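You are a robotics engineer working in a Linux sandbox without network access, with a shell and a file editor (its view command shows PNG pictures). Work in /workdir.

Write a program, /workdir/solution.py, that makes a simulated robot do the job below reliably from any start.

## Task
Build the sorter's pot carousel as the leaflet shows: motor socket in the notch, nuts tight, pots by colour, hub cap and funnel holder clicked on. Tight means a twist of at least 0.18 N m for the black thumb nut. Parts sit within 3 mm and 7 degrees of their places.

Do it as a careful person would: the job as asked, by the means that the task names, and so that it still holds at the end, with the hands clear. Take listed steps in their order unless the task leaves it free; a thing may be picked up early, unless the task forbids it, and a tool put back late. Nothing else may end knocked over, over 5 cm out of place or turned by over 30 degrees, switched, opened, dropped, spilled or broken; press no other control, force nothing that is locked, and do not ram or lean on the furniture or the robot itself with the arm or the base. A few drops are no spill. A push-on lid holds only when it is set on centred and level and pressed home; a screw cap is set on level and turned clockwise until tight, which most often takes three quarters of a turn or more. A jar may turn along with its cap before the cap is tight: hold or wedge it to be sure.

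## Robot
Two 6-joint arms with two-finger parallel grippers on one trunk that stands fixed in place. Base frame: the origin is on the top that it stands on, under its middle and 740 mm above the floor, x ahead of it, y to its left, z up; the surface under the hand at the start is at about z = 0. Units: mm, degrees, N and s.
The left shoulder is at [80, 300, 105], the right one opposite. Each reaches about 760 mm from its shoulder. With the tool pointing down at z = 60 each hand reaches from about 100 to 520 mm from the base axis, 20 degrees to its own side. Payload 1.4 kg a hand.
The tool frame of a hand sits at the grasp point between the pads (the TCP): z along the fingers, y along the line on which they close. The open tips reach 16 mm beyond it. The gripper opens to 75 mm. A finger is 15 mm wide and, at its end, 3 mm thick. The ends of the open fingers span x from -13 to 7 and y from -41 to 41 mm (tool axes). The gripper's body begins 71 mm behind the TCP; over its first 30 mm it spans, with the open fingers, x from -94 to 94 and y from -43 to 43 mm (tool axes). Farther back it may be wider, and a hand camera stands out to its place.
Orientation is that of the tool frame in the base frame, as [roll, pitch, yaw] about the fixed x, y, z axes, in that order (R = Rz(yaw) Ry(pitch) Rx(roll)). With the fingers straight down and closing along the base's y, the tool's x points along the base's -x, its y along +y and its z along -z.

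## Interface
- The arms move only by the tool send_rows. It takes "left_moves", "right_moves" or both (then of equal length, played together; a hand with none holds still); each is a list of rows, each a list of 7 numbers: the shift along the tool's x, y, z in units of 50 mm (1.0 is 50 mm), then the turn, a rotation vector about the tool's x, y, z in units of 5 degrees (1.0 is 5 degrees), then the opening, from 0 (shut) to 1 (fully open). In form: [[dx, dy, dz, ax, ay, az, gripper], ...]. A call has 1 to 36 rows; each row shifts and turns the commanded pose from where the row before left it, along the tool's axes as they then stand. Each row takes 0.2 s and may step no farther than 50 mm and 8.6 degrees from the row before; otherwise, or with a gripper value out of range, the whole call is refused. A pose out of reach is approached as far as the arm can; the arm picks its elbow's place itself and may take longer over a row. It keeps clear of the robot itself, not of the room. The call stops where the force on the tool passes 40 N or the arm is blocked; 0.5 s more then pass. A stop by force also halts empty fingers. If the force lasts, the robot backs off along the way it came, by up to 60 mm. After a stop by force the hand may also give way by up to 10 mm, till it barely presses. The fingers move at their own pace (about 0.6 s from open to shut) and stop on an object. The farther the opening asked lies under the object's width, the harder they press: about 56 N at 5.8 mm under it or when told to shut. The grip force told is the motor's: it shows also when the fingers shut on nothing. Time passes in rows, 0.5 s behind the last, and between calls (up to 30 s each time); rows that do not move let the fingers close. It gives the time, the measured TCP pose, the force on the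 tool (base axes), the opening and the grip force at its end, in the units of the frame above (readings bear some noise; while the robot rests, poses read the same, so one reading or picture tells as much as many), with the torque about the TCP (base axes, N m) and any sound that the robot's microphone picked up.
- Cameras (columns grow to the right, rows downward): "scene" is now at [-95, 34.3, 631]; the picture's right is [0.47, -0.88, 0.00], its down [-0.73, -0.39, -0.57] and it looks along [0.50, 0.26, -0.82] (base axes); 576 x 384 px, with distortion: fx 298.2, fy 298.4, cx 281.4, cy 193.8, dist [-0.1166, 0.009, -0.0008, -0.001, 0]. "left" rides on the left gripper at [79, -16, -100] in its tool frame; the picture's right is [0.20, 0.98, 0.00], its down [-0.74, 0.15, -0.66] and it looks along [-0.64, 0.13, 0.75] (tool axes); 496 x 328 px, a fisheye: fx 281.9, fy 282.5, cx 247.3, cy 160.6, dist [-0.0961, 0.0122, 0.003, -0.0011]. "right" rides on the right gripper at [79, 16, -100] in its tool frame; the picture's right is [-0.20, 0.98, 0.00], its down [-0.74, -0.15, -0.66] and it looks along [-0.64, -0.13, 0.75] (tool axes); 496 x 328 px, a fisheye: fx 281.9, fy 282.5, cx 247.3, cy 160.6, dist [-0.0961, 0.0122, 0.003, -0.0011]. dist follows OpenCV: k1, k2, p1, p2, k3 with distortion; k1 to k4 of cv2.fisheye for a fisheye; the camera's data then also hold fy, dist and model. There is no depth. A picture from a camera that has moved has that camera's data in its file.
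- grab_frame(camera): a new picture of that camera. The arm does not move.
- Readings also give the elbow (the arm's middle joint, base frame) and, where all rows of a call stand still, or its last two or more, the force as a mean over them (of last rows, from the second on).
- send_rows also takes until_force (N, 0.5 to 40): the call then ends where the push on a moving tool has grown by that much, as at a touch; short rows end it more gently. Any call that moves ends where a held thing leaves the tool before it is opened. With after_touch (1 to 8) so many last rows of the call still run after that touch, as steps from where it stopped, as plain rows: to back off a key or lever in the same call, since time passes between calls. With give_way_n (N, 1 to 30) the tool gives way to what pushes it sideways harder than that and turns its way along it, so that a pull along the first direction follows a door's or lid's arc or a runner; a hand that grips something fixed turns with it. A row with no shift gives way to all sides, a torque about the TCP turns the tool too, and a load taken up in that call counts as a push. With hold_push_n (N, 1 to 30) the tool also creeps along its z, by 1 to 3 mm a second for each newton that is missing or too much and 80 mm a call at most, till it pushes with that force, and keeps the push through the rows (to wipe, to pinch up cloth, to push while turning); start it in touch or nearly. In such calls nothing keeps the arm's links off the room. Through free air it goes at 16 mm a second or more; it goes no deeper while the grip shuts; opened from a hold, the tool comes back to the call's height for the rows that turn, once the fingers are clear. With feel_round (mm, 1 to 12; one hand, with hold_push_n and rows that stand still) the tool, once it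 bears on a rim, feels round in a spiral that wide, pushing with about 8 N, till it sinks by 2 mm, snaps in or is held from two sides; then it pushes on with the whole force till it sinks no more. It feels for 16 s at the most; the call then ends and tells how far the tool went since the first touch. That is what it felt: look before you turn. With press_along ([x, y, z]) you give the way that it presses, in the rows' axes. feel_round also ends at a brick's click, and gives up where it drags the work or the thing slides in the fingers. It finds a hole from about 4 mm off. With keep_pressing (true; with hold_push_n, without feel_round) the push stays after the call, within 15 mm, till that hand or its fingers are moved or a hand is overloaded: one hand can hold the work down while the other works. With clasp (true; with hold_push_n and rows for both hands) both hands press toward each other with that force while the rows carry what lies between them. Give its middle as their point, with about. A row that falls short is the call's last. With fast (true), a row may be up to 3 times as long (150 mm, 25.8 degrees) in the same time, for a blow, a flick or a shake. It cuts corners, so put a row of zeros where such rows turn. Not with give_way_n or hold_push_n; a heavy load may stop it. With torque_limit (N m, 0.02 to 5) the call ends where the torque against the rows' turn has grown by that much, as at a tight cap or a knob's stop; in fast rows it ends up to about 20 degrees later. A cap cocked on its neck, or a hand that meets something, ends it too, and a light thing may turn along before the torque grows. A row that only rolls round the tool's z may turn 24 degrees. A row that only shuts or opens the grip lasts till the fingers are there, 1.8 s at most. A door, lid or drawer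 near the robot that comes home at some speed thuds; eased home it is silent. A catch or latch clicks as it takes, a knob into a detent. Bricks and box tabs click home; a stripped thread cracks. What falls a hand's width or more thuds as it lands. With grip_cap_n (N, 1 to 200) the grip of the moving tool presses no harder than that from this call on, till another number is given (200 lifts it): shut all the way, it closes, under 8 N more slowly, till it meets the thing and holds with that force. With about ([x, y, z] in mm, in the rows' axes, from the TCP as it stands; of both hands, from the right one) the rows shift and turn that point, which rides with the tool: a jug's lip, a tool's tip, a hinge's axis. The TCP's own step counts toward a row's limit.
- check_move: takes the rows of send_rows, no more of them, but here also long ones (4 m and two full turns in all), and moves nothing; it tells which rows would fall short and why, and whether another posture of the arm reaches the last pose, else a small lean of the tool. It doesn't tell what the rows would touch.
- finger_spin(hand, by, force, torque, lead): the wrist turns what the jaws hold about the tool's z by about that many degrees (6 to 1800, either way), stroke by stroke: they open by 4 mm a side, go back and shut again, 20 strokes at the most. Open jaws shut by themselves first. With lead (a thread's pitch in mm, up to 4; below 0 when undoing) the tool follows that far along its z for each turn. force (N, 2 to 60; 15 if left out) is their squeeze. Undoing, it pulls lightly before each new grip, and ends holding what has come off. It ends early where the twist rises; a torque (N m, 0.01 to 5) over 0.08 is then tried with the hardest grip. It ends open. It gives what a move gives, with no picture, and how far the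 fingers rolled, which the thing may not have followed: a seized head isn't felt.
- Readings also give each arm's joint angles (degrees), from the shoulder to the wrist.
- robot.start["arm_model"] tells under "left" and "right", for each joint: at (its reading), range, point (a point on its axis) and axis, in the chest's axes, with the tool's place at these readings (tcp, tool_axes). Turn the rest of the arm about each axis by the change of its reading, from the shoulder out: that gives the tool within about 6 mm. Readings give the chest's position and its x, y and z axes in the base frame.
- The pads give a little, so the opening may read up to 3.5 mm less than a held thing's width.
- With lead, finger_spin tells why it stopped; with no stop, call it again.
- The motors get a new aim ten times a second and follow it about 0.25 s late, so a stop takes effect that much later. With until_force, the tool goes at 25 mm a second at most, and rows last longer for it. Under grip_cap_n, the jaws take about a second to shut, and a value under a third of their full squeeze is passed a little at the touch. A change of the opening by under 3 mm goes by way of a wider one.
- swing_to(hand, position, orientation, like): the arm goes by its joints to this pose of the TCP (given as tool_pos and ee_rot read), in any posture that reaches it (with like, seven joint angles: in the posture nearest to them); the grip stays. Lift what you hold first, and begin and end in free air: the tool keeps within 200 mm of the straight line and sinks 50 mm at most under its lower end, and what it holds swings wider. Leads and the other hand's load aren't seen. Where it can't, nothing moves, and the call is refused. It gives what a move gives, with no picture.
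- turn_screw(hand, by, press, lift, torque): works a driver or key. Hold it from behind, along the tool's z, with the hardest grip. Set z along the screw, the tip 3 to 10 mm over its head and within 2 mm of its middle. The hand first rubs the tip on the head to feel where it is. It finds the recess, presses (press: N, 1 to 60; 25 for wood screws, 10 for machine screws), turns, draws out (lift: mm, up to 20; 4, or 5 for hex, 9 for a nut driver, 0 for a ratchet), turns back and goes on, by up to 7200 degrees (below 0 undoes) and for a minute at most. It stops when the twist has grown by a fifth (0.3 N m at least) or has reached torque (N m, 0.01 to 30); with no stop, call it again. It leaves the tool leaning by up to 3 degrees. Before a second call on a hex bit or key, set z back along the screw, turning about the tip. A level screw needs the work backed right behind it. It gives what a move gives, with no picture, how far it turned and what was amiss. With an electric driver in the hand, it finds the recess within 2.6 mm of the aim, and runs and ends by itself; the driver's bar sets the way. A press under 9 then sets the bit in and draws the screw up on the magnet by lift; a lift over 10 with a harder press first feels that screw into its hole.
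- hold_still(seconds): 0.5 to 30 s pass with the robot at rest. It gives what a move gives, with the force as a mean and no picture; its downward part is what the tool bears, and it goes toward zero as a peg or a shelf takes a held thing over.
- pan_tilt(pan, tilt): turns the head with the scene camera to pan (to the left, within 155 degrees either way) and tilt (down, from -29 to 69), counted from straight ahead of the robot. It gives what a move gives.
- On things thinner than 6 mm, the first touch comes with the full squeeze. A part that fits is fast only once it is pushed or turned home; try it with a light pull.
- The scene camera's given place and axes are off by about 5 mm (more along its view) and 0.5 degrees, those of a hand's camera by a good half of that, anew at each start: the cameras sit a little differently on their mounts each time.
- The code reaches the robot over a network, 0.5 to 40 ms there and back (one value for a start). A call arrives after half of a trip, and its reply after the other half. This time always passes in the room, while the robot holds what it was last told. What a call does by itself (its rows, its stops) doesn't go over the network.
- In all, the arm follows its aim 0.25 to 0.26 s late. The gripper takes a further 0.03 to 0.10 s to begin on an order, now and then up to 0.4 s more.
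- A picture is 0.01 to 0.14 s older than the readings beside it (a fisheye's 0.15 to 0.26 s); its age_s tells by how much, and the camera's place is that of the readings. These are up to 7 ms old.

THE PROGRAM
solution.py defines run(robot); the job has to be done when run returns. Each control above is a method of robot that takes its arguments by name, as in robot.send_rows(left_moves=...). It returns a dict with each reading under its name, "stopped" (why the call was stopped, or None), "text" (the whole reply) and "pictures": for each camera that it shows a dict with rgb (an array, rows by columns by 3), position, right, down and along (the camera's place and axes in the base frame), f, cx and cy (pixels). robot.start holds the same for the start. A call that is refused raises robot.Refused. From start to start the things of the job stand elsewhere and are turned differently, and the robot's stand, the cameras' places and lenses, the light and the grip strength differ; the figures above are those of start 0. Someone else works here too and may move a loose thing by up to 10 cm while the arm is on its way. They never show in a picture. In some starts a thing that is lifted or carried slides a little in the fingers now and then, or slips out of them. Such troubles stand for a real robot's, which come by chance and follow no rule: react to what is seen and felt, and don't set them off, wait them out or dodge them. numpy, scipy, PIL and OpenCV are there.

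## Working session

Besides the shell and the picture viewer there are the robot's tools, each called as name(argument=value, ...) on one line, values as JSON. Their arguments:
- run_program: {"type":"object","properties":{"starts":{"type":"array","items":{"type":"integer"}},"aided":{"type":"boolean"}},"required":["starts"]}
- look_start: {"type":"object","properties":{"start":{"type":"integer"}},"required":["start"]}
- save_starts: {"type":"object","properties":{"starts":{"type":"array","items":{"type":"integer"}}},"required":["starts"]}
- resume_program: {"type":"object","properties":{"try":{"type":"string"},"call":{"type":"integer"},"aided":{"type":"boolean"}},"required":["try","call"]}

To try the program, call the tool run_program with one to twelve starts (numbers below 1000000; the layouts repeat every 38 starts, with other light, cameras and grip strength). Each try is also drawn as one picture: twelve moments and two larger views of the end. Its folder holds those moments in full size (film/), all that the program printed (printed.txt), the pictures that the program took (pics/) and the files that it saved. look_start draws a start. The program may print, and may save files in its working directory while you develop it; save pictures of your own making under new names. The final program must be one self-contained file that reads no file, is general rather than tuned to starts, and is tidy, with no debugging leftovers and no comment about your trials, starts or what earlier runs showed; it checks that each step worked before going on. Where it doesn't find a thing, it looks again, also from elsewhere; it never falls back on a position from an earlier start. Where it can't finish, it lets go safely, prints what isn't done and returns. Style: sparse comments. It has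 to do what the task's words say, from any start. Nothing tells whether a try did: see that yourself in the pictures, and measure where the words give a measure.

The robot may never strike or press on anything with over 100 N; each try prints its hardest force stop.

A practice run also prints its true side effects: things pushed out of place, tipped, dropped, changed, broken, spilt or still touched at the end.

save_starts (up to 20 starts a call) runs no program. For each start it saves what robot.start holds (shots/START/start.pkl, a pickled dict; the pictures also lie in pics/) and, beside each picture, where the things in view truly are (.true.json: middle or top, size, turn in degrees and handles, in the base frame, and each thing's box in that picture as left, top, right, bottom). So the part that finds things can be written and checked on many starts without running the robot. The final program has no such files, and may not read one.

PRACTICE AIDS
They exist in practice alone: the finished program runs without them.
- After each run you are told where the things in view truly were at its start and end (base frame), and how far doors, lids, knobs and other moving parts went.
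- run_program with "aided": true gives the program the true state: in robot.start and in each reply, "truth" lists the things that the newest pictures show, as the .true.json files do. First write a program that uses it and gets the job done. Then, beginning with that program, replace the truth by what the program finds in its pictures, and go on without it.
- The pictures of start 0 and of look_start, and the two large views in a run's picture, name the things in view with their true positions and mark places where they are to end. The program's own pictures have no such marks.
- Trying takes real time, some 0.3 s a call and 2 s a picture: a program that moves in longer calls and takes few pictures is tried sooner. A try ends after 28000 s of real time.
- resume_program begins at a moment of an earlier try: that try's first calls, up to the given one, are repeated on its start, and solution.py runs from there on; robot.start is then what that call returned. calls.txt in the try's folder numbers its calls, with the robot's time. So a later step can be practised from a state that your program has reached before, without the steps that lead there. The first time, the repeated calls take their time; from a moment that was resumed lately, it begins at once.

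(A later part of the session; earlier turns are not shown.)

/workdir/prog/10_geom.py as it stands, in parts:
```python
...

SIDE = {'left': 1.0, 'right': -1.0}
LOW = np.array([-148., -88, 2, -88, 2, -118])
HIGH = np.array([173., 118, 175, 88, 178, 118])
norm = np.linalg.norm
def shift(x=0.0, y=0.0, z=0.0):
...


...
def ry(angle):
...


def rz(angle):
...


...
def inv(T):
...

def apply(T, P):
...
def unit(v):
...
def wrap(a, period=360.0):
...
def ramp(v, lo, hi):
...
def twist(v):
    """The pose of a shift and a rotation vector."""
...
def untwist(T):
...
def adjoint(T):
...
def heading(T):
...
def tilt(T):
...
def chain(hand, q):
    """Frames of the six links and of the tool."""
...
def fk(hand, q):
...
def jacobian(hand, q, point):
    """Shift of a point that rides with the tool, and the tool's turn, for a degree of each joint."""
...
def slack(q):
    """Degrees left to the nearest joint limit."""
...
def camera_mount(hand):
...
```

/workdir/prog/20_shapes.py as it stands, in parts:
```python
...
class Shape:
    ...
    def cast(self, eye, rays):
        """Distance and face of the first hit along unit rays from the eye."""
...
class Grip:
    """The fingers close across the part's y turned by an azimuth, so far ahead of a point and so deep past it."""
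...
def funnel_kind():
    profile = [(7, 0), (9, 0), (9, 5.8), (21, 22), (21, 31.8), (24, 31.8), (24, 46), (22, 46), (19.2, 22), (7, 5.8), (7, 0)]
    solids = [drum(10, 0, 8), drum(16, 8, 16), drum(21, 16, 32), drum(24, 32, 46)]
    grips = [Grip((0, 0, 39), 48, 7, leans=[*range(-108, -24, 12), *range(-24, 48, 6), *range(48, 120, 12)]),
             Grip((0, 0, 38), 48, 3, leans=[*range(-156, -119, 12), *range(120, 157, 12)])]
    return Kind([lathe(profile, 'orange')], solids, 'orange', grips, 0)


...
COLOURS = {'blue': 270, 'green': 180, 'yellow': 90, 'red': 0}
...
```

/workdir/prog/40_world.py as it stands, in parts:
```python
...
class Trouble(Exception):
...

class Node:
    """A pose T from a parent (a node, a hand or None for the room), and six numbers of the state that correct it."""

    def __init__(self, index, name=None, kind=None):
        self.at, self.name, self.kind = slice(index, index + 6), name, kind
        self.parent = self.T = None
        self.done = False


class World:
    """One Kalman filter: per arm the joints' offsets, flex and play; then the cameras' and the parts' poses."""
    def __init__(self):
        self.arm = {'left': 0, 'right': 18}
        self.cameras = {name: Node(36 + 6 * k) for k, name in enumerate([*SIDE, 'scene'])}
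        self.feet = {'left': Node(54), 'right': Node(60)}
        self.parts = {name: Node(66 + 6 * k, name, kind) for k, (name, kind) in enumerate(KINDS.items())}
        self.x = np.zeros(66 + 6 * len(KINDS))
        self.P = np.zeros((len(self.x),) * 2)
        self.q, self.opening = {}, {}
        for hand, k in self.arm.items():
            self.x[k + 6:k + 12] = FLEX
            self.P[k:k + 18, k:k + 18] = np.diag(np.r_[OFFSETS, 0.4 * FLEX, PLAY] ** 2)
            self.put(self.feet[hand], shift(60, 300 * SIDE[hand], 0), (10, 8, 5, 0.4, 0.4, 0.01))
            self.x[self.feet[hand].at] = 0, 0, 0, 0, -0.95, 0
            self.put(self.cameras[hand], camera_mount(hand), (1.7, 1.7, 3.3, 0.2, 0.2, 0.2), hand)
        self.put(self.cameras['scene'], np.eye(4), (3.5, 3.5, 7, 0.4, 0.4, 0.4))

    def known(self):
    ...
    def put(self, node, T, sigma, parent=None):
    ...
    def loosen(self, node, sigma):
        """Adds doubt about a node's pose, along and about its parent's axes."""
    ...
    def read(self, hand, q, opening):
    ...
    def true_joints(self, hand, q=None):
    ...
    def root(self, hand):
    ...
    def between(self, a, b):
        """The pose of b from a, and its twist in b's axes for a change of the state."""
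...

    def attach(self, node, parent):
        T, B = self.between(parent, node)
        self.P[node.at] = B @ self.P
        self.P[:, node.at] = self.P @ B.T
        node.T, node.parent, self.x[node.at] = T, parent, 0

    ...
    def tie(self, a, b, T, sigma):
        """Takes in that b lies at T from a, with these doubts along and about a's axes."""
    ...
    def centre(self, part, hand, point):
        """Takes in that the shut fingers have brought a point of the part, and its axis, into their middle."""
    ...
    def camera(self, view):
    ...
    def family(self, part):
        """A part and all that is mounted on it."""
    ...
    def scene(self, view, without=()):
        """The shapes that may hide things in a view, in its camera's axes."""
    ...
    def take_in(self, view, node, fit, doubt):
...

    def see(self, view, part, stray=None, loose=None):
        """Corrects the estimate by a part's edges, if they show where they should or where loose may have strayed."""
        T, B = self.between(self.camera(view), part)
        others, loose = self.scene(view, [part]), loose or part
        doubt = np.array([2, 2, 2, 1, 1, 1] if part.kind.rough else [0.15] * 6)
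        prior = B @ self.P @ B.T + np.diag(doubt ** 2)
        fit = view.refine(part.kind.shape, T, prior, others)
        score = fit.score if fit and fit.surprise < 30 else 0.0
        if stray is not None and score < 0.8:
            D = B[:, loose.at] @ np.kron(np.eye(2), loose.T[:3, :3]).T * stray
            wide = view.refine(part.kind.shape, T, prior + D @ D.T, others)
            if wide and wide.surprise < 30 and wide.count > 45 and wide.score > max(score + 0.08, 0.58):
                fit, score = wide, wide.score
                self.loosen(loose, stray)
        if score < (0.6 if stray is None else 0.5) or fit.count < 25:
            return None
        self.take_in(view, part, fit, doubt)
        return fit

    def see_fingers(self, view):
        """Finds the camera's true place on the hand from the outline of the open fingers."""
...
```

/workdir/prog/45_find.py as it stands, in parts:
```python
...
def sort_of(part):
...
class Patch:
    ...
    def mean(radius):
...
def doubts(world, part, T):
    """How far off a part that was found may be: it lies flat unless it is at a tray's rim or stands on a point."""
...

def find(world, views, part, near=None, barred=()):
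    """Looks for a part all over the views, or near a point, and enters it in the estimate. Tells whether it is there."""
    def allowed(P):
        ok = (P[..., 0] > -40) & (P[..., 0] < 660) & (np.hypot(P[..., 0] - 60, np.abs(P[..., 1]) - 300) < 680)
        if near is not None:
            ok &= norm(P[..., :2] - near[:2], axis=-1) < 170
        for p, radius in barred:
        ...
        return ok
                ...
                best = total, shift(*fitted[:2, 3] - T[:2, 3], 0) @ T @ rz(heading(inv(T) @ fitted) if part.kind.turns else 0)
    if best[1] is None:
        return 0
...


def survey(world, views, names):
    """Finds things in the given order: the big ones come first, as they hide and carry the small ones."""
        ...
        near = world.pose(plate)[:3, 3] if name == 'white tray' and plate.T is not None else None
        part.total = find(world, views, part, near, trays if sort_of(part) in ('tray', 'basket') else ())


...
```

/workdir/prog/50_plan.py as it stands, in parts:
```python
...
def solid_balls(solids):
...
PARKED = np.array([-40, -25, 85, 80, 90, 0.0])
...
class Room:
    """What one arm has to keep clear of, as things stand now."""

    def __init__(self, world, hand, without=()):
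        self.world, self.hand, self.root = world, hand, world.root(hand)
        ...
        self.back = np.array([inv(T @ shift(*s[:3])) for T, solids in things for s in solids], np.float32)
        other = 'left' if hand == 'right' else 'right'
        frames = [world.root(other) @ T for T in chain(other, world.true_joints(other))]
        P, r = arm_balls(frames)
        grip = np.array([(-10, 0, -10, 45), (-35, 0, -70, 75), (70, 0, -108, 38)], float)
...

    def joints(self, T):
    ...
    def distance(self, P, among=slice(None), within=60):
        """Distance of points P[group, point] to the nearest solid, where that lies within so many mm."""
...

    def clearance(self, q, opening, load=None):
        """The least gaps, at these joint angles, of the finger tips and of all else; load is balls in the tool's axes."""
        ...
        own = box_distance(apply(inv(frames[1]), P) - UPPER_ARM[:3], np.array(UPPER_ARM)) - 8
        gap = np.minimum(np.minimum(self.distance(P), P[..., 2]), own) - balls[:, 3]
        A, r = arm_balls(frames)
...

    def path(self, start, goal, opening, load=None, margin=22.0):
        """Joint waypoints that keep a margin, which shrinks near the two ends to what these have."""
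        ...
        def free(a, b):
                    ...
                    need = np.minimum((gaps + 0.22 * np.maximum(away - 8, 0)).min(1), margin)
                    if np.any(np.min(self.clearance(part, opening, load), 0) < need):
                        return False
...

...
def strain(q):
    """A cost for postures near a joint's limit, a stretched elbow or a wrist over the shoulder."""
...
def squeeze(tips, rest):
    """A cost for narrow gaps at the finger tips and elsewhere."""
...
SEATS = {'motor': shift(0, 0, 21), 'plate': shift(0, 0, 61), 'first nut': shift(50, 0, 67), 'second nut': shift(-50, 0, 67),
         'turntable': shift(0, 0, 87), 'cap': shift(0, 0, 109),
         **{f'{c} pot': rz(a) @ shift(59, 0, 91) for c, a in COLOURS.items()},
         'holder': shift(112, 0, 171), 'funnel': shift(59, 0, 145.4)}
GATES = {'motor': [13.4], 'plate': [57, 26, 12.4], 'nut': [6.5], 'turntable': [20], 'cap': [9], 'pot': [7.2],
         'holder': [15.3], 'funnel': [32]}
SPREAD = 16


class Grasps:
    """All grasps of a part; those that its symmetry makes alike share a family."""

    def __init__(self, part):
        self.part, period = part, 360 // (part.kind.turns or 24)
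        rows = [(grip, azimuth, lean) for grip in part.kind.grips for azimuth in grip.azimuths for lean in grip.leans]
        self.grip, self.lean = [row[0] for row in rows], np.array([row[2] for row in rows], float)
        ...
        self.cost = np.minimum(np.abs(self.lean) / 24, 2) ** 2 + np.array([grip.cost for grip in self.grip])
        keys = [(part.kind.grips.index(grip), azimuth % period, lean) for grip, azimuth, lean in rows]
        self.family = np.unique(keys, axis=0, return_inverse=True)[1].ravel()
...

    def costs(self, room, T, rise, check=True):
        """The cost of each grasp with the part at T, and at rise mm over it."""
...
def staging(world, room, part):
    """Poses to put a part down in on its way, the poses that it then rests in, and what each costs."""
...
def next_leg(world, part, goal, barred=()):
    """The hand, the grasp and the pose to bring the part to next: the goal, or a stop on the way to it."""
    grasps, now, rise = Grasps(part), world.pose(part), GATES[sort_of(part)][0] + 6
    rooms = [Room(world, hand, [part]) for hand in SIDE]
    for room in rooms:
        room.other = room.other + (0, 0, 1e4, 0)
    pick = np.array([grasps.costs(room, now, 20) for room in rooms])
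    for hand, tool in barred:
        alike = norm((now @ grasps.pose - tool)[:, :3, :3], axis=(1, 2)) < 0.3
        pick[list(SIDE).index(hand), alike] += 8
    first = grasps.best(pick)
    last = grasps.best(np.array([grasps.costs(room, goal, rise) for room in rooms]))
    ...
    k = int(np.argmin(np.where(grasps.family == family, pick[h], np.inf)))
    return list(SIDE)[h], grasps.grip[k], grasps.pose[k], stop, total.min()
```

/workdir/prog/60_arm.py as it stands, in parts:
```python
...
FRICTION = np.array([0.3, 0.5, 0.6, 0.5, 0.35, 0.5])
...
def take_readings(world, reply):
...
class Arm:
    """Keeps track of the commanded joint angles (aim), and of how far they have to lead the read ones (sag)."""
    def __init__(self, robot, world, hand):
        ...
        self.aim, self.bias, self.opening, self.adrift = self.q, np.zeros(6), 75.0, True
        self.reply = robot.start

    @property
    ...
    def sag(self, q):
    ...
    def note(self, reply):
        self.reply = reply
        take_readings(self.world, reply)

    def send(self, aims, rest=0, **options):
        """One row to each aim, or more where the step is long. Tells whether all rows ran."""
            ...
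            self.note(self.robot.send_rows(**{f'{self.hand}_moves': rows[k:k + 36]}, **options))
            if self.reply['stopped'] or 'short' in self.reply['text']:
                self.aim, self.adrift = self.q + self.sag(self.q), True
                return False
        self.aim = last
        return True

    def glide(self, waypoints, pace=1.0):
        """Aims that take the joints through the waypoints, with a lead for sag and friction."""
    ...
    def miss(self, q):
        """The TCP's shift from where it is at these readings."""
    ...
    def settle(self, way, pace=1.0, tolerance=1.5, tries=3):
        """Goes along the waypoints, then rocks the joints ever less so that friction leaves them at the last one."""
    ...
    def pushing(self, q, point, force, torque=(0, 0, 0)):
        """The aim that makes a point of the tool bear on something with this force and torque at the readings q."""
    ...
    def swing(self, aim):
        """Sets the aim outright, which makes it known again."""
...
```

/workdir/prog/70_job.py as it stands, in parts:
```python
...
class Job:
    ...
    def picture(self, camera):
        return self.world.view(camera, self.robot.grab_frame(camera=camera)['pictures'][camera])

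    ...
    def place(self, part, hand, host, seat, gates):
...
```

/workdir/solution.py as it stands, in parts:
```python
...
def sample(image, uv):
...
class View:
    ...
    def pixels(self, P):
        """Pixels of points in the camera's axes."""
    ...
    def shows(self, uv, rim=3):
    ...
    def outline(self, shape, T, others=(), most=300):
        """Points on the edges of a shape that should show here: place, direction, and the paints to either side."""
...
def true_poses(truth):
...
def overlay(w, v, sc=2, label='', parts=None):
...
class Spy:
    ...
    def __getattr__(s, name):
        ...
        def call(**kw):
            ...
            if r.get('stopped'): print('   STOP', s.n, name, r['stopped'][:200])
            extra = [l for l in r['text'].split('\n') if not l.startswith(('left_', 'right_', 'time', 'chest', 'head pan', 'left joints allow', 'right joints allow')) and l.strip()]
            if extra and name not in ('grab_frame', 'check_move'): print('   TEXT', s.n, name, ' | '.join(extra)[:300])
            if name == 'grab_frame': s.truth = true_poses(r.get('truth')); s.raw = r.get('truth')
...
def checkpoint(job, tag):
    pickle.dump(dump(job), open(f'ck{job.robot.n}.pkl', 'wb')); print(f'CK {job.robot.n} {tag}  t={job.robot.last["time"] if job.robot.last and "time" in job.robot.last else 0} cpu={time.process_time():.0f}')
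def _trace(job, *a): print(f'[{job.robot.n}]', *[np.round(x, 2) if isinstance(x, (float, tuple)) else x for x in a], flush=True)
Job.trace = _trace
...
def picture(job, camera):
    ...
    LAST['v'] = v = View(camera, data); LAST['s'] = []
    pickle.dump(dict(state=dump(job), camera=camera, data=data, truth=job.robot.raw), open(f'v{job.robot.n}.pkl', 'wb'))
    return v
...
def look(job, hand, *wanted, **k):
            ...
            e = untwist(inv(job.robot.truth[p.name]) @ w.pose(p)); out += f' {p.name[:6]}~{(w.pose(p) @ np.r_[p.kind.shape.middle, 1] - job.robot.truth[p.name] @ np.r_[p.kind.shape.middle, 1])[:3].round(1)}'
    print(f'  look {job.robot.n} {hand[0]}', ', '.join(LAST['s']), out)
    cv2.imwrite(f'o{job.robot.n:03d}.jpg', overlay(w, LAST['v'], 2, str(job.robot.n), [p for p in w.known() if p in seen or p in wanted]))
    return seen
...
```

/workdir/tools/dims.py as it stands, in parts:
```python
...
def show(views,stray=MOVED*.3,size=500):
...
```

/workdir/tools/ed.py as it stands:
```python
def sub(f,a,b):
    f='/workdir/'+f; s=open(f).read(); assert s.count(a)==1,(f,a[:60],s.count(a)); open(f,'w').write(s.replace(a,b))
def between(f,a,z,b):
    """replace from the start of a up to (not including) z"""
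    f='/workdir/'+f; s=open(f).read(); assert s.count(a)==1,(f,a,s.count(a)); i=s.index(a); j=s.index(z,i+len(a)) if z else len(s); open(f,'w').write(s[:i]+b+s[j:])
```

```bash
cd /workdir && export OMP_NUM_THREADS=1 OPENBLAS_NUM_THREADS=1 && cp prog/70_job.py /tmp/70_job_old.py && rm prog/70_job.py && python3 - <<'E'
exec(open('tools/ed.py').read())
# world
sub('prog/40_world.py',"""class Node:""","""class Lost(Trouble):
    def __init__(self, part):
        super().__init__(f'the {part.name} is not where it was')
        self.part = part


class Node:""")
sub('prog/40_world.py',"""        self.done = False
""","""        self.sure = False
""")
sub('prog/40_world.py',"        self.q, self.opening = {}, {}\n","        self.q, self.opening, self.hands = {}, {}, list(SIDE)\n")
sub('prog/40_world.py',"""    def attach(self, node, parent):
        T, B = self.between(parent, node)
""","""    def attach(self, node, parent, turn=0.0):
        \"\"\"Gives a node another parent, and may turn its axes about its z.\"\"\"
        T, B = self.between(parent, node)
        T, B = T @ rz(turn), adjoint(rz(-turn)) @ B
""")
sub('prog/40_world.py',"""    def see(self, view, part, stray=None, loose=None):""","""    def in_sight(self, view, part):
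        T = self.between(self.camera(view), part)[0]
        return len(view.outline(part.kind.shape, T, self.scene(view, [part]))[0]) > 60

    def see(self, view, part, stray=None, loose=None):""")
sub('prog/40_world.py',"""fit.count < 25:
            return None
        self.take_in(view, part, fit, doubt)
        return fit
""","""fit.count < 14 + 11 * view.fisheye:
            return 0.0
        self.take_in(view, part, fit, doubt)
        return score
""")
sub('prog/40_world.py','''"""Corrects the estimate by a part's edges, if they show where they should or where loose may have strayed."""''','''"""Corrects the estimate by a part's edges, if they show in place or where loose may have strayed. Gives a score."""''')
# find
between('prog/45_find.py',"    if best[1] is None:","def survey(",'''    total, T = best
    if total < least:
        return False
    if part.T is not None and part.name == 'motor':
        T = T @ rz(90 * np.round(heading(inv(T) @ world.pose(part)) / 90))
    world.put(part, T, doubts(world, part, T))
    for view in views:
        world.see(view, part)
    return True


''')
sub('prog/45_find.py',"def find(world, views, part, near=None, barred=()):","def find(world, views, part, near=None, barred=(), least=1.28):")
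between('prog/45_find.py',"        part.total = find(",None,'''        large = part.kind.rough
        find(world, views, part, near, trays if large and name != 'leaflet' else (), 1.0 if large else 1.28)


def label_votes(world, view, motor):
    """For the motor's four sides: how surely the pale label, which is over the socket, shows there or does not."""
    x, z = (a.ravel() for a in np.meshgrid(np.arange(-12, 13, 2.0), np.arange(14, 27, 1.5)))
    band, rim = np.c_[x, np.full(len(x), -21.3), z], np.c_[x, np.full((len(x), 2), (-21.3, 35))]
    votes = np.zeros(4)
    for k in range(4):
        T = world.between(world.camera(view), motor)[0] @ rz(90 * k)
        C = apply(T, np.vstack([band, rim]))
        clear = view.shows(view.pixels(C)) & (cast(world.scene(view), unit(C))[0] > norm(C, axis=1) - 3)
        light = np.median(sample(view.img, np.clip(view.pixels(C), -9, 999)).max(1).reshape(2, -1), 1)
        facing = T[:3, 1] @ unit(C[0])
        weight = ramp(facing, 0.15, 0.33) * ramp(16 * facing * view.f[0] / norm(C[0]), 2.5, 5) * (clear.mean() > 0.85)
        votes[k] = weight * np.clip((light[0] / (light[1] + 0.01) - 0.49) / 0.045, -4, 4)
    return votes
''')
sub('prog/20_shapes.py',"grips = [Grip((0, 0, 39), 48, 7,","grips = [Grip((0, 0, 39.5), 48, 5.5,")
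# plan
sub('prog/50_plan.py',"""    \"\"\"What one arm has to keep clear of, as things stand now.\"\"\"

    def __init__(self, world, hand, without=()):""","""    \"\"\"What one arm has to keep clear of, as things stand now or once the other arm is parked.\"\"\"

    def __init__(self, world, hand, without=(), parked=False):""")
sub('prog/50_plan.py',"""        other = 'left' if hand == 'right' else 'right'
        frames = [world.root(other) @ T for T in chain(other, world.true_joints(other))]
""","""        other = OTHER[hand]
        frames = world.root(other) @ np.array(chain(other, PARKED if parked and other in world.hands else world.true_joints(other)))
""")
sub('prog/10_geom.py',"SIDE = {'left': 1.0, 'right': -1.0}\n","SIDE = {'left': 1.0, 'right': -1.0}\nOTHER = {'left': 'right', 'right': 'left'}\n")
sub('prog/50_plan.py',"def clearance(self, q, opening, load=None):","def clearance(self, q, opening, load=None, floor=0.0):")
sub('prog/50_plan.py',"np.minimum(self.distance(P), P[..., 2]), own)","np.minimum(self.distance(P), P[..., 2] - floor), own)")
sub('prog/50_plan.py',"""                    if np.any(np.min(self.clearance(part, opening, load), 0) < need):""","""                    floor = np.clip(0.4 * away.min(1, keepdims=True) - 20, 0, 40)
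                    if np.any(np.min(self.clearance(part, opening, load, floor), 0) < need):""")
sub('prog/50_plan.py',"""    def __init__(self, part):
        self.part, period = part, 360 // (part.kind.turns or 24)
        rows = [(grip, azimuth, lean) for grip in part.kind.grips for""","""    def __init__(self, part, grips=None):
        grips, period = grips or part.kind.grips, 360 // (part.kind.turns or 24)
        rows = [(grip, azimuth, lean) for grip in grips for""")
sub('prog/50_plan.py',"part.kind.grips.index(grip)","grips.index(grip)")
sub('prog/50_plan.py',"""    rooms = [Room(world, hand, [part]) for hand in SIDE]
    for room in rooms:
        room.other = room.other + (0, 0, 1e4, 0)
    pick = np.array([grasps.costs(room, now, 20) for room in rooms])
    for hand, tool in barred:
        alike = norm((now @ grasps.pose - tool)[:, :3, :3], axis=(1, 2)) < 0.3
        pick[list(SIDE).index(hand), alike] += 8
""","""    rooms = [Room(world, hand, [part], parked=True) for hand in world.hands]
    pick = np.array([grasps.costs(room, now, LIFT) for room in rooms])
    for hand, tool in barred:
        alike = norm((now @ grasps.pose - tool)[:, :3, :3], axis=(1, 2)) < 0.4
        pick[world.hands.index(hand), alike] += 3
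""")
sub('prog/50_plan.py',"return list(SIDE)[h], grasps.grip[k], grasps.pose[k], stop, total.min()","return world.hands[h], grasps.grip[k], grasps.pose[k], stop")
sub('prog/50_plan.py',"SPREAD = 16\n","SPREAD, LIFT = 16, 22\n")
# arm
sub('prog/60_arm.py',"        self.reply = robot.start\n","        self.reply, self.clicked = robot.start, False\n")
sub('prog/60_arm.py',"""        self.reply = reply
        take_readings(self.world, reply)
""","""        self.reply = reply
        self.clicked |= any('heard' in line and ('snap' in line or 'click' in line) for line in reply['text'].splitlines())
        take_readings(self.world, reply)
""")
sub('prog/60_arm.py',"""            if self.reply['stopped'] or 'short' in self.reply['text']:
                self.aim, self.adrift = self.q + self.sag(self.q), True
                return False
        self.aim = last
        return True
""","""            through = not self.reply['stopped'] and 'short' not in self.reply['text']
            if not through:
                last, self.adrift = self.q + self.sag(self.q), True
                break
        self.aim, part = last, self.world.held(self.hand)
        if part and self.world.opening[self.hand] < 12:
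            self.world.attach(part, None)
            raise Lost(part)
        return through
""")
open('prog/70_body.py','w').write('''

# ---------------------------------------------------------------- looking about and getting about

SLID, MOVED = np.array([4, 1, 4, 3, 8, 3.0]), np.array([6, 6, 0.5, 0.3, 0.3, 8])
INWARD = np.array([48, 0, 70, 75, 90, 0.0])
LARGE = ['plate', 'white tray', 'grey tray', 'basket', 'leaflet']
SMALL = ['plate', 'turntable', 'base', 'holder', 'funnel', *(f'{colour} pot' for colour in COLOURS), 'cap', 'motor',
         'first nut', 'second nut']


class Body:
    def __init__(self, robot):
        self.robot, self.world = robot, World()
        take_readings(self.world, robot.start)
        self.arms = {hand: Arm(robot, self.world, hand) for hand in SIDE}
        self.finger_views, self.view, self.mistaken = dict.fromkeys(SIDE, 0), None, []

    def picture(self, camera):
        return self.world.view(camera, self.robot.grab_frame(camera=camera)['pictures'][camera])

    def panorama(self, pans=(48, 12, -25)):
        views = []
        for pan in pans:
            take_readings(self.world, self.robot.pan_tilt(pan=pan, tilt=52))
            views.append(self.picture('scene'))
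        return views

    def middle(self, part):
        return apply(self.world.pose(part), part.kind.shape.middle)

    def look(self, hand, *wanted):
        """Takes a picture and corrects the estimate by all that is near. Gives the scores of those parts."""
        world, held = self.world, self.world.held(hand)
        self.view = view = self.picture(hand)
        if held:
            world.loosen(held, 0.03 * SLID)
        elif self.finger_views[hand] < 4:
            self.finger_views[hand] += world.see_fingers(view)
        eye, base = world.pose(world.camera(view))[:3, 3], world.parts['base']
        away = {p: norm(self.middle(p) - eye) for p in world.known() if not p.kind.rough and p.parent != OTHER[hand]}
        near = sorted((p for p in away if away[p] < 330 or p in wanted), key=lambda p: away[p] / p.kind.shape.radius)
        strays = {p: (SLID, p) if p is held else (MOVED, p if p.parent is None else base) for p in wanted}
        return {p: world.see(view, p, *strays.get(p, ())) for p in near}

    def sight(self, hand, part):
        """Looks at a part that stands free. Tells whether it is where it was; if it has moved, it is found anew."""
        world, score = self.world, self.look(hand, part)[part]
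        if score > 0.72 and (part.sure or part.name not in ('motor', 'funnel')):
            return True
        before, middle = world.pose(part), self.middle(part)
        if not find(world, [self.view], part, middle):
            if score:
                return True
            raise Lost(part)
        step = inv(before) @ world.pose(part)
        turn = abs(wrap(heading(step), 360 / part.kind.turns)) if part.kind.turns else 0
        same = norm(self.middle(part) - middle) < 12 and max(turn, tilt(step)) < 12
        part.sure &= bool(same)
        return same

    def load(self, hand):
        part = self.world.held(hand)
        if part:
            balls = solid_balls(part.kind.solids)
            return np.c_[apply(self.world.between(hand, part)[0], balls[:, :3]), balls[:, 3]]

    def spread(self, hand):
        return max(self.arms[hand].opening, self.world.opening[hand])

    def travel(self, hand, q, settle=False):
        arm = self.arms[hand]
        if arm.adrift:
            arm.swing(arm.aim)
        way = Room(self.world, hand).path(arm.q, q, self.spread(hand), self.load(hand))
        if way is None:
            raise Trouble(f'the {hand} arm has no clear way')
        if not (arm.settle(way, tries=1) if settle else arm.send(arm.glide(way), rest=2)):
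            raise Trouble(f'the {hand} arm was stopped')

    def park(self, *hands):
        for hand in hands:
            if hand in self.world.hands and np.abs(self.arms[hand].q - PARKED).max() > 5:
                self.travel(hand, PARKED)

    def over(self, hand, tool, rise):
        """Readings about so far over a tool pose, as far as the joints allow."""
        room = Room(self.world, hand)
        poses = np.array([shift(0, 0, k * rise * up) @ tool @ shift(0, 0, -k * rise * (1 - up))
                          for k in (1, 0.8, 0.6, 0.4) for up in (0.5, 1, 0)])
        q = np.clip(room.joints(poses), LOW + 4, HIGH - 4)
        q = q[np.isfinite(q).all(1)]
        if not len(q):
            raise Trouble('a pose is out of reach')
        gap = np.min(room.clearance(q, self.spread(hand), self.load(hand)), 0)
        return q[np.argmax(np.minimum(gap, 18) - 0.2 * np.arange(len(q)))]

    def reach(self, hand, tool, tolerance=1.0):
        """Goes straight to a tool pose nearby."""
        arm, now = self.arms[hand], self.world.pose(hand)
        step = untwist(inv(now) @ tool)
        way = [self.world.joints(hand, now @ twist(step * k)) for k in ([1] if norm(step[:3]) < 25 else [0.5, 1])]
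        if not arm.settle(way, 0.4, tolerance):
            raise Trouble(f'the {hand} arm was stopped')

    def behold(self, point, appeal=lambda eye: 0.0, far=90):
        """Brings the camera of an empty hand to where it sees a point well; appeal rates its places. Gives the hand."""
        azimuth, lean, back = (a.ravel() for a in np.meshgrid(range(0, 360, 20), (-15, 0, 15, 30, 45, 60), far + np.r_[0, 40, 90]))
        tool, options = shift(*point) @ rz(azimuth) @ ry(180 - lean) @ shift(0.47 * back - 32, 0, -back), []
        for hand in self.world.hands:
            room = Room(self.world, hand, parked=True)
            q = room.joints(tool)
            cost = strain(q) + np.abs(lean) / 40 + back / 50 - appeal((tool @ camera_mount(hand))[:, :3, 3])
            ok = np.flatnonzero(np.isfinite(cost) & (tool[:, 2, 3] > 70))
            if len(ok) and not self.world.held(hand):
                options += [(cost[k], hand, q[k]) for k in ok[np.min(room.clearance(q[ok], 75), 0) > 22]]
        if not options:
            raise Trouble('no hand can look there')
        _, hand, q = min(options, key=lambda option: option[0])
        self.park(OTHER[hand])
        self.arms[hand].opening = 75.0
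        self.travel(hand, q)
        return hand

    def survey(self):
        """Finds the things with the scene camera, from postures that leave different places hidden."""
        world, views = self.world, self.panorama()
        survey(world, views, ['basket', 'leaflet', 'base'])
        self.park(*SIDE)
        views += self.panorama((-25, 12, 48))
        if world.parts['base'].T is not None and 'left' in world.hands:
            self.travel('left', INWARD)
            views += self.panorama((48,))
            self.park('left')
        for part in world.known():
            part.T = None
        survey(world, views, LARGE + SMALL)

    def outlooks(self, near):
        """Ever more views in which a missing part may show."""
        self.park(*SIDE)
        yield self.panorama()
        for hand in self.world.hands:
            self.travel(hand, INWARD)
            yield self.panorama((12 + 28 * SIDE[hand],))
            self.park(hand)
        spots = np.mgrid[90:541:150, -450:601:150, 0:1].reshape(3, -1).T
        for spot in [near, *spots[np.argsort(norm(spots - near, axis=1))]]:
            try:
                hand = self.behold(spot, far=190)
            except Trouble:
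                continue
            self.look(hand)
            yield [self.view]

    def locate(self, part):
        """Looks for a part near where it was, then everywhere."""
        world = self.world
        near = np.array([260, 300, 0.0]) if part.T is None else self.middle(part) * (1, 1, 0)
        wrong = [(p, 30) for p, name in self.mistaken if name == part.name]
        if part.T is not None and len(world.family(part)) == 1:
            self.mistaken.append((near, part.name))
        for views in self.outlooks(near):
            barred = wrong if views[0].camera == 'scene' else ()
            if find(world, views, part, near, barred) or find(world, views, part, None, barred):
                part.sure = False
                return
        part.T = None
        raise Trouble(f'the {part.name} is nowhere to be seen')

    def inspect(self, part):
        """Makes out from close by how the funnel lies, or on which side the motor has its socket."""
        world, votes, tried = self.world, np.zeros(4), np.zeros(4)
        for _ in range(7):
            middle, sides = self.middle(part), -(world.pose(part) @ rz(np.arange(4) * 90))[:, :3, 1]

            def shown(eye):
                return ramp(unit(eye - middle + (0, 0, 28)) @ sides.T, 0.2, 0.55) * (part.name == 'motor')

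            hand = self.behold(middle - (0, 0, 15), lambda eye: 4 * shown(eye) @ ((votes > -2.5) * 0.5 ** tried))
            if not self.sight(hand, part):
                votes, tried = np.zeros(4), np.zeros(4)
            if part.name == 'motor':
                votes += label_votes(world, self.view, part)
                tried += shown(world.pose(world.cameras[hand])[:3, 3])
                self.trace('votes', votes, tried)
                if np.diff(np.sort(votes))[-1] < 2.5:
                    continue
                world.attach(part, None, 90 * np.argmax(votes))
            part.sure = True
            return
        raise Trouble('the side of the motor with the socket does not show')
''')
open('prog/80_job.py','w').write('''

# ---------------------------------------------------------------- picking, placing and the whole job

UP = np.array([0, 0, 1.0])
SEARCH = [(0, 0)] * 2 + [(r * np.cos(a), r * np.sin(a)) for r, n in ((0.8, 4), (1.6, 6)) for a in np.arange(n) * 2 * np.pi / n + r]
PUSHES = {'cap': Grip((0, 0, 16), 0, -2), 'holder': Grip((0, 0, 20), 13, -2, range(0, 360, 90))}
STEP = 7.5


class Job(Body):
    def __init__(self, robot):
        super().__init__(robot)
        self.done, self.barred = [], []

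    def approach(self, part, hand, grasp, opening):
        """Brings the open fingers round a part, with a look at each stage. Tells whether it stayed in its place."""
        world = self.world
        self.park(OTHER[hand])
        self.arms[hand].opening = opening
        for back, rise in ((0, 75), (22, 0)):
            self.travel(hand, self.over(hand, world.pose(part) @ grasp @ shift(0, 0, -back), rise), settle=not rise)
            if part.parent is not None:
                self.see_assembly(hand, part)
            elif not self.sight(hand, part):
                return False
        self.reach(hand, world.pose(part) @ grasp)
        self.look(hand, part)
        if norm(untwist(world.between(part, hand)[0] @ inv(grasp))[:3]) > 1.5:
            self.reach(hand, world.pose(part) @ grasp)
        return True

    def see_assembly(self, hand, *wanted):
        """Looks at some parts and at the base, which must be in its place if it is in sight."""
        world, base = self.world, self.world.parts['base']
        scores = self.look(hand, base, *wanted)
        built = [part for part in world.family(base) if part in scores]
        if max(scores[part] for part in built) < 0.6 and any(world.in_sight(self.view, part) for part in built):
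            raise Lost(base)
        return scores

    def pick(self, part, hand, grip, grasp):
        world, arm = self.world, self.arms[hand]
        if not self.approach(part, hand, grasp, min(grip.width + SPREAD, 75)):
            return False
        arm.grip(0)
        self.trace('gripped', world.opening[hand], grip.width)
        if abs(world.opening[hand] + 1 - grip.width) > 3.5:
            arm.grip(min(grip.width + SPREAD, 75))
            raise Trouble(f'the fingers missed the {part.name}')
        world.attach(part, hand)
        world.loosen(part, (0.7, 1.5, 0.5, 1.5, 1, 1.5))
        world.centre(part, hand, grip.point)
        self.lift(hand, LIFT)
        self.see_held(hand)
        return True

    def lift(self, hand, rise):
        arm, room, tool = self.arms[hand], Room(self.world, hand), self.world.pose(hand)
        way = room.joints(shift(0, 0, np.linspace(0, rise, 2 + int(rise / 15))) @ tool)
        way = np.clip(arm.q + way[1:] - way[0], LOW + 2, HIGH - 2)
        if not arm.send(arm.glide(way[np.isfinite(way).all(1)], 0.5), rest=2):
            raise Trouble(f'the {hand} arm was stopped')

    def see_held(self, hand, scores=None):
        """Makes sure of how the held part sits, looking wider if it has slid."""
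        part = self.world.held(hand)
        if not (scores or self.look(hand, part))[part]:
            self.trace('slid?')
            self.world.see(self.view, part, 2.5 * SLID)

    def seat(self, part):
        """The part that carries this one, and the place on it."""
        parts, name = self.world.parts, sort_of(part)
        host = parts[{'turntable': 'motor', 'cap': 'turntable', 'pot': 'turntable', 'funnel': 'holder'}.get(name, 'base')]
        seat = inv(SEATS.get(host.name, np.eye(4))) @ SEATS[part.name]
        if name == 'pot':
            seat = rz(-90 * np.round(heading(self.world.between(parts['base'], host)[0]) / 90)) @ seat
        return host, seat

    def ease(self, hand, goals, rise):
        """The cost of setting the held part down at each of these poses."""
        room, part = Room(self.world, hand), self.world.held(hand)
        tool = goals @ inv(self.world.between(hand, part)[0])
        q = [room.joints(T) for T in (tool, shift(0, 0, rise) @ tool, tool @ shift(0, 0, -22))]
        cost = strain(q[0]) + 0.3 * strain(q[1]) + 0.1 * strain(q[2])
        for k in range(3):
            ok = np.isfinite(cost)
            if ok.any():
                tips, rest = room.clearance(q[k][ok], min(self.world.opening[hand] + SPREAD, 75))
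                cost[ok] += squeeze(np.maximum(tips, 0.3 + np.minimum(tips + 2.5, 0)), rest) * (0.3 if k else 1)
        return cost

    def best_turn(self, part, hand, goal, rise):
        """Of the yaws that look alike, the one that suits the arm best."""
        turns = np.arange(0, 360, 360 // (part.kind.turns or 72))
        cost = self.ease(hand, goal @ rz(turns), rise)
        if not np.isfinite(cost.min()):
            raise Trouble(f'the {part.name} cannot be set down as it is held')
        if sort_of(part) == 'nut':
            cost = cost + 0.2 * sum(np.minimum(np.roll(cost, k), 4) for k in range(1, 13))
        return rz(turns[np.argmin(cost)])

    def set_down(self, part, hand, goal=None):
        """Puts the held part on the table: at the goal, or else wherever that is easiest."""
        world, arm = self.world, self.arms[hand]
        if goal is None:
            poses, _, extra = staging(world, Room(world, hand), part)
            cost = extra + self.ease(hand, poses, LIFT) + norm(poses[:, :3, 3] - world.pose(part)[:3, 3], axis=1) / 300
            goal = poses[np.argmin(cost)]
        goal = goal @ self.best_turn(part, hand, goal, LIFT)

        def tool(height):
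            return shift(0, 0, height) @ goal @ inv(world.between(hand, part)[0])

        self.travel(hand, self.over(hand, tool(10), 30))
        self.see_held(hand)
        self.reach(hand, tool(6), 2.5)
        arm.send(arm.glide([world.joints(hand, tool(-3))], 0.15), rest=2)
        world.attach(part, None)
        world.loosen(part, (1, 1, 1.5, 3, 3, 2))
        self.back_off(hand)
        part.sure &= part.name != 'funnel'
        self.sight(hand, part)

    def back_off(self, hand):
        world, arm = self.world, self.arms[hand]
        arm.opening = min(world.opening[hand] + SPREAD, 75) if arm.opening == 0 else arm.opening
        arm.send([arm.q + arm.sag(arm.q)], rest=4)
        arm.send(arm.glide([self.over(hand, world.pose(hand) @ shift(0, 0, -22), 0)], 0.4), rest=2)

    def insert(self, part, hand, host, seat):
        """Lowers the held part through each place where it may catch, looking and trying aside until it passes."""
        world, arm, gates = self.world, self.arms[hand], GATES[sort_of(part)]

        def tool(height, aside=(0, 0)):
            return world.pose(host) @ seat @ shift(*aside, height) @ inv(world.between(hand, part)[0])

        def look():
            self.see_held(hand, self.see_assembly(hand, part, host))
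            return untwist(inv(seat) @ world.between(host, part)[0])

        self.travel(hand, self.over(hand, tool(gates[0]), 45))
        look()
        self.travel(hand, self.over(hand, tool(gates[0] + 14), 0), settle=True)
        look()
        for gate in gates:
            depth = 4 if sort_of(part) == 'nut' else min(gate - 1, 8)
            for aside in SEARCH:
                q = world.joints(hand, tool(gate, aside))
                nod = np.eye(6)[1] / jacobian(hand, q, fk(hand, q)[:3, 3])[2, 1]
                if not arm.settle([q + 5 * nod], 0.4, 0.5):
                    raise Trouble(f'the {hand} arm was stopped')
                arm.send([arm.aim - k * nod + np.eye(6)[1] * FRICTION for k in np.linspace(3, 5 + depth, 4)], rest=2)
                error = look()
                self.trace('gate', gate, aside, error)
                if error[2] < gate - depth / 2 or sort_of(part) == 'nut' and norm(error[:2]) < 1.1 and error[2] < gate:
                    break
            else:
                raise Trouble(f'the {part.name} does not go in')
        if sort_of(part) != 'nut':
            arm.send(arm.glide([world.joints(hand, tool(0))], 0.2), rest=1)
            self.press(hand, tool(0), world.pose(host) @ seat, 28 if part.name in PUSHES else 5)

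    def press(self, hand, tool, T, most):
        """Bears down at the origin of T, ever harder up to a force or until something clicks."""
        arm, q = self.arms[hand], self.world.joints(hand, tool)
        point = (fk(hand, q) @ inv(tool) @ T)[:3, 3]
        for force in np.linspace(0, most, 1 + int(np.ceil(most / 6)))[1:]:
            if arm.clicked and most > 6 or not arm.send(np.linspace(arm.aim, arm.pushing(q, point, -force * UP), 4)[1:], rest=2):
                break
            self.trace('press', force, arm.miss(q), arm.clicked)
        arm.send(np.linspace(arm.aim, arm.pushing(q, point, -UP), 4)[1:], rest=1)

    def push_home(self, part):
        """Clicks a part on that sits in its place, with the finger tips."""
        world, push = self.world, PUSHES[part.name]
        grasps = Grasps(part, [push])
        cost = np.array([grasps.costs(Room(world, hand, [part], parked=True), world.pose(part), 5) for hand in world.hands])
        if not np.isfinite(cost.min()):
            raise Trouble(f'no hand can press the {part.name} home')
        h, k = np.unravel_index(np.argmin(cost), cost.shape)
        hand, arm, pose = world.hands[h], self.arms[world.hands[h]], grasps.pose[k]
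        tool = shift(0, 0, 6 * abs(np.sin(np.radians(grasps.lean[k])))) @ pose
        self.approach(part, hand, tool, push.width + 3.0)
        arm.clicked = False
        self.press(hand, world.pose(part) @ shift(0, 0, -4) @ tool, world.pose(part) @ shift(*push.point), 28)
        self.back_off(hand)
        if not arm.clicked:
            raise Trouble(f'the {part.name} does not click')

    def release(self, part, hand, host, seat):
        """Lets go, and checks that the part sits in its place."""
        world = self.world
        world.attach(part, host)
        world.loosen(part, (1, 1, 1.5, 1.5, 1.5, 1.5))
        world.tie(host, part, seat, (2, 2, 2, 3, 3, 3))
        self.back_off(hand)
        seen = self.see_assembly(hand, part)[part]
        error = untwist(inv(seat) @ world.between(host, part)[0])
        self.trace('released', seen, error)
        turn = abs(error[5]) if part.kind.turns else 0
        if not seen or norm(error[:2]) > 3 or error[2] > 3 + 3 * (part.name in PUSHES) or max(norm(error[3:5]), turn) > 6.5:
            world.attach(part, None)
            world.loosen(part, (2, 2, 2, 4, 4, 4))
            raise Trouble(f'the {part.name} does not sit in its place')
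        world.tie(host, part, seat, (0.4, 0.4, 0.2, 0.2, 0.2, 1.0))

    def free_turns(self, nut, hand, tool):
        """Which of these tool poses round a nut, given from its seat, are clear at both ends of its thread."""
        room, free = Room(self.world, hand, [nut], parked=True), np.ones(len(tool), bool)
        for height in (0, 6):
            q = room.joints(self.world.pose(self.world.parts['base']) @ SEATS[nut.name] @ shift(0, 0, height) @ tool)
            free &= np.isfinite(strain(q)) & (slack(q) > 5) & (np.abs(q[:, 4] - 90) < 55)
            for opening in (25, 37):
                if free.any():
                    tips, rest = room.clearance(q[free], opening)
                    free[free] = (tips > 1.5) & (rest > 5)
        return free

    def stroke(self, nut, hand):
        """The worth of the best clockwise stroke that a hand can make round a nut, and its tool poses from the seat."""
        best = (0.0, None)
        for lean in (0, 6, -6, 12, -12, 18, 24, 30, 36):
            tool = nut.kind.grips[0].pose(np.arange(360, 0, -STEP), lean)
            free = np.tile(self.free_turns(nut, hand, tool), 2)
            runs = [np.argmin(np.r_[free[k:k + 19], False]) for k in range(len(tool))]
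            k = int(np.argmax(runs))
            worth = runs[k] * STEP / (1 + abs(lean) / 25)
            if runs[k] > 3 and worth > best[0]:
                best = worth, np.roll(tool, -k, 0)[:runs[k]]
        return best

    def sweep(self, hand, opening, poses, **options):
        """Sets the fingers, then goes through tool poses that lie a step apart."""
        arm, way = self.arms[hand], np.array([self.world.joints(hand, T) for T in poses])
        lead = 0.8 * FRICTION * np.clip(np.diff([arm.q, *way], axis=0) / 0.2, -1, 1)
        first, arm.opening = [arm.aim] * (opening != arm.opening), opening
        return arm.send(first + [q + arm.sag(q) + d for q, d in zip(way, lead)], rest=1, **options)

    def start_nut(self, nut, hand):
        """Gives a nut that is held on its stud the first turn."""
        world, base = self.world, self.world.parts['base']
        now = inv(SEATS[nut.name]) @ world.between(base, nut)[0]
        tool = rz(heading(now) - STEP * np.arange(1, 13)) @ inv(world.between(hand, nut)[0])
        count = np.argmin(np.r_[self.free_turns(nut, hand, tool), False])
        if count:
            self.sweep(hand, 0, world.pose(base) @ SEATS[nut.name] @ shift(0, 0, now[2, 3] - 2) @ tool[:count])
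        self.trace('started', count)

    def tighten(self, nut):
        """Turns a nut down in strokes until the twist stops the hand twice in a row."""
        world, base, seat = self.world, self.world.parts['base'], SEATS[nut.name]
        plans = {hand: self.stroke(nut, hand) for hand in world.hands}
        hand = max(plans, key=lambda h: plans[h][0] * (1.4 if h == self.view.camera else 1))
        tool = plans[hand][1]
        if tool is None:
            raise Trouble(f'no hand can turn the {nut.name}')
        self.trace('stroke', hand, len(tool) * STEP, plans[hand][0])
        self.approach(nut, hand, tool[0], 37)
        turned = looked = stops = 0
        while stops < 2:
            height = max((inv(seat) @ world.between(base, nut)[0])[2, 3], 0)
            poses = world.pose(base) @ seat @ shift(0, 0, height) @ tool
            through = self.sweep(hand, 0, shift(0, 0, -0.5) @ poses[1:], torque_limit=0.25)
            if abs(world.opening[hand] - 24.5) > 3.5:
                self.arms[hand].grip(37)
                raise Trouble(f'the fingers missed the {nut.name}')
            at = int(np.argmin(norm(poses[:, :3, :3] - world.pose(hand)[:3, :3], axis=(1, 2))))
            turned += max(at, 1) * STEP
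            stops = stops + 1 if not through and height < 2 and 'torque' in str(self.arms[hand].reply['stopped']) else 0
            self.trace('turn', at, turned, height, world.opening[hand], self.arms[hand].reply[hand + '_ft_torque'])
            if turned > 3300 or not through and not stops and at < 2:
                raise Trouble(f'the {nut.name} does not get tight')
            world.put(nut, seat @ shift(0, 0, max(height - at * STEP / 360, 0)), (0.1, 0.1, 0.3, 0.1, 0.1, 0.1), base)
            world.loosen(base, (0.7, 0.7, 0.02, 0.02, 0.02, 0.7))
            if stops < 2:
                self.sweep(hand, 37, poses[:at + 1][::-1])
                if turned - looked > 140 or not through:
                    looked = turned
                    self.see_assembly(hand, nut)
                    self.sweep(hand, 37, [world.pose(base) @ seat @ shift(0, 0, height) @ tool[0]])
        self.back_off(hand)
        self.see_assembly(hand, nut)
        self.trace('tight', untwist(inv(seat) @ world.between(base, nut)[0]))

    def advance(self, part):
        """Takes the next step toward having a part mounted. Tells whether it is done."""
        world, base = self.world, self.world.parts['base']
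        for thing in (base, part):
            if thing.T is None:
                self.locate(thing)
        host, seat = self.seat(part)
        if part.parent is host:
            (self.tighten if sort_of(part) == 'nut' else self.push_home)(part)
            return True
        if part.parent not in SIDE:
            if not part.sure and part.name in ('motor', 'funnel'):
                self.inspect(part)
            hand, grip, grasp, stop = next_leg(world, part, world.pose(host) @ seat, self.barred)
            self.trace('leg', part.name, hand, stop is not None)
            self.barred.append((hand, world.pose(part) @ grasp))
            if not self.pick(part, hand, grip, grasp):
                self.barred.pop()
                return False
            if stop is not None:
                self.set_down(part, hand, stop)
                self.barred.clear()
                return False
        hand, arm = part.parent, self.arms[part.parent]
        seat = seat @ self.best_turn(part, hand, world.pose(host) @ seat, GATES[sort_of(part)][0] + 6)
        arm.clicked = False
        self.insert(part, hand, host, seat)
        if sort_of(part) == 'nut':
            self.start_nut(part, hand)
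            seat = seat @ shift(0, 0, 5.5)
        self.release(part, hand, host, seat)
        return sort_of(part) != 'nut' and (arm.clicked or part.name not in PUSHES)

    def recover(self, trouble):
        """Frees the hands after some trouble, and finds again what is lost."""
        world = self.world
        for hand in world.hands:
            part = world.held(hand)
            if part:
                self.lift(hand, 30)
                if not isinstance(trouble, Lost):
                    self.set_down(part, hand)
            elif np.abs(self.arms[hand].q - PARKED).max() > 5:
                self.back_off(hand)
        if isinstance(trouble, Lost):
            hand = self.view.camera
            self.lift(hand, 50)
            self.look(hand)
            trouble.part.sure = False
            if not find(world, [self.view], trouble.part, self.middle(trouble.part)):
                self.locate(trouble.part)

    def mount(self, part):
        """Works on a part until it is mounted. Gives the last trouble if that fails."""
        trouble, last = None, 'it takes too many steps'
        self.barred.clear()
        for _ in range(14):
            try:
                if trouble:
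                    self.recover(trouble)
                    trouble = None
                if self.advance(part):
                    return None
            except (Trouble, self.robot.Refused) as error:
                self.trace('TROUBLE', error)
                trouble = last = error
        return last

    def build(self):
        for arm in self.arms.values():
            arm.swing(arm.q + (0, -6, -10, -3, 0, 0))
        self.survey()
        for name in SEATS:
            self.mark(name)
            trouble = self.mount(self.world.parts[name])
            if trouble:
                print(f'Stopped at the {name}: {trouble}.')
                break
            self.done.append(name)
        self.mark('end')
        self.park(*SIDE)
''')
E
cat > dev/hooks.py <<'E'
import traceback, builtins
_log = open('log.txt', 'w')
def print(*a, **k):
    k.pop('flush', 0); builtins.print(*a, **k, file=_log, flush=True)
class Spy:
    def __init__(s, robot): s.r, s.n, s.start, s.Refused, s.truth, s.last, s.raw, s.t = robot, 0, robot.start, robot.Refused, {}, None, None, 0
    def __getattr__(s, name):
        f = getattr(s.r, name)
        def call(**kw):
            s.n += 1; r = f(**kw); s.last = r; s.t = r.get('time', s.t)
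            extra = [l for l in r['text'].split('\n') if not l.startswith(('left_', 'right_', 'time', 'chest', 'head pan', 'left joints allow', 'right joints allow')) and l.strip()]
            if extra and name not in ('grab_frame', 'check_move'): print('   TEXT', s.n, name, ' | '.join(extra)[:200])
            if name == 'grab_frame': s.truth = true_poses(r.get('truth')); s.raw = r.get('truth')
            return r
        return call
def dump(job):
    w = job.world; nm = lambda p: p if p is None or isinstance(p, str) else ('@' + p.name)
    nodes = lambda d: {k: (n.T, nm(n.parent), n.sure) for k, n in d.items()}
    return dict(x=w.x.copy(), P=w.P.copy(), q=dict(w.q), opening=dict(w.opening), parts=nodes(w.parts), cameras=nodes(w.cameras), feet=nodes(w.feet), hands=list(w.hands),
                arms={h: (a.aim, a.bias, a.opening, a.adrift) for h, a in job.arms.items()}, fv=job.finger_views, n=job.robot.n, done=list(job.done), cam=job.view and job.view.camera)
def undump(w, d, job=None):
    w.x, w.P, w.q, w.opening, w.hands = d['x'].copy(), d['P'].copy(), dict(d['q']), dict(d['opening']), d.get('hands', list(SIDE))
    for g in ('parts', 'cameras', 'feet'):
        for k, (T, p, sure) in d[g].items():
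            n = getattr(w, g)[k]; n.T, n.sure = T, sure; n.parent = w.parts[p[1:]] if p and p[0] == '@' else p
    if job:
        for h, v in d['arms'].items(): a = job.arms[h]; a.aim, a.bias, a.opening, a.adrift = v
        job.finger_views = d['fv']; job.robot.n = d['n']; job.done = d['done']
    return w
def checkpoint(job, tag):
    pickle.dump(dump(job), open(f'ck{job.robot.n}.pkl', 'wb')); print(f'CK {job.robot.n} {tag}  t={job.robot.t:.0f} cpu={time.process_time():.0f} real={time.time() - T0:.0f}')
def _trace(job, *a): print(f'[{job.robot.n}]', *[np.round(x, 2) if isinstance(x, (float, tuple)) else x for x in a], flush=True)
Body.trace, Body.mark, T0 = _trace, checkpoint, time.time()
_look, _find = Body.look, find
LAST = {}
def picture(job, camera):
    data = job.robot.grab_frame(camera=camera)['pictures'][camera]
    pickle.dump(dict(state={**dump(job), 'P': job.world.P.astype(np.float64)}, camera=camera, data=data, truth=job.robot.raw), open(f'v{job.robot.n}.pkl', 'wb'))
    LAST['job'] = job
    return job.world.view(camera, data)
def look(job, hand, *wanted, **k):
    seen = _look(job, hand, *wanted, **k); w = job.world
    print(f'  look {job.robot.n} {hand[0]}', ', '.join(f'{p.name.replace(" ", "")[:6].upper() if p in wanted else p.name.replace(" ", "")[:6]} {s:.2f}' for p, s in seen.items() if s or p in wanted))
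    cv2.imwrite(f'o{job.robot.n:03d}.jpg', overlay(w, job.view, 2, str(job.robot.n), [p for p in w.known() if seen.get(p) or p in wanted]))
    return seen
def find(world, views, part, *a, **k):
    r = _find(world, views, part, *a, **k)
    print('  find', part.name, views[0].camera, r and f'{apply(world.pose(part), part.kind.shape.middle).round()} yaw {heading(world.pose(part)):.0f} tilt {tilt(world.pose(part)):.0f}')
    return r
Body.picture, Body.look = picture, look
def resume(robot, run, start, n):
    import glob
    f = f'/workdir/runs/{run:03d}_start{start}'
    job = Job(Spy(robot)); d = pickle.load(open((glob.glob(f'{f}/ck{n}.pkl') + glob.glob(f'{f}/v{n}.pkl'))[0], 'rb'))
    undump(job.world, d.get('state', d), job); job.view = type('V', (), dict(camera=d.get('state', d)['cam']))(); return job
E
cat > dev/full.py <<'E'
def run(robot):
    job = Job(Spy(robot))
    try: job.build()
    except Exception: print(traceback.format_exc())
E
./mk hooks full; python3 - <<'E'
exec(open('tools/lib.py').read())
print(fk('left',INWARD)[:3,3],fk('left',PARKED)[:3,3])
E
python3 -m pyflakes solution.py 2>&1 | head
```

```text
2166 solution.py
[281.85  53.61 287.11] [221.96 435.9  306.39]
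python3.13: No module named pyflakes
```

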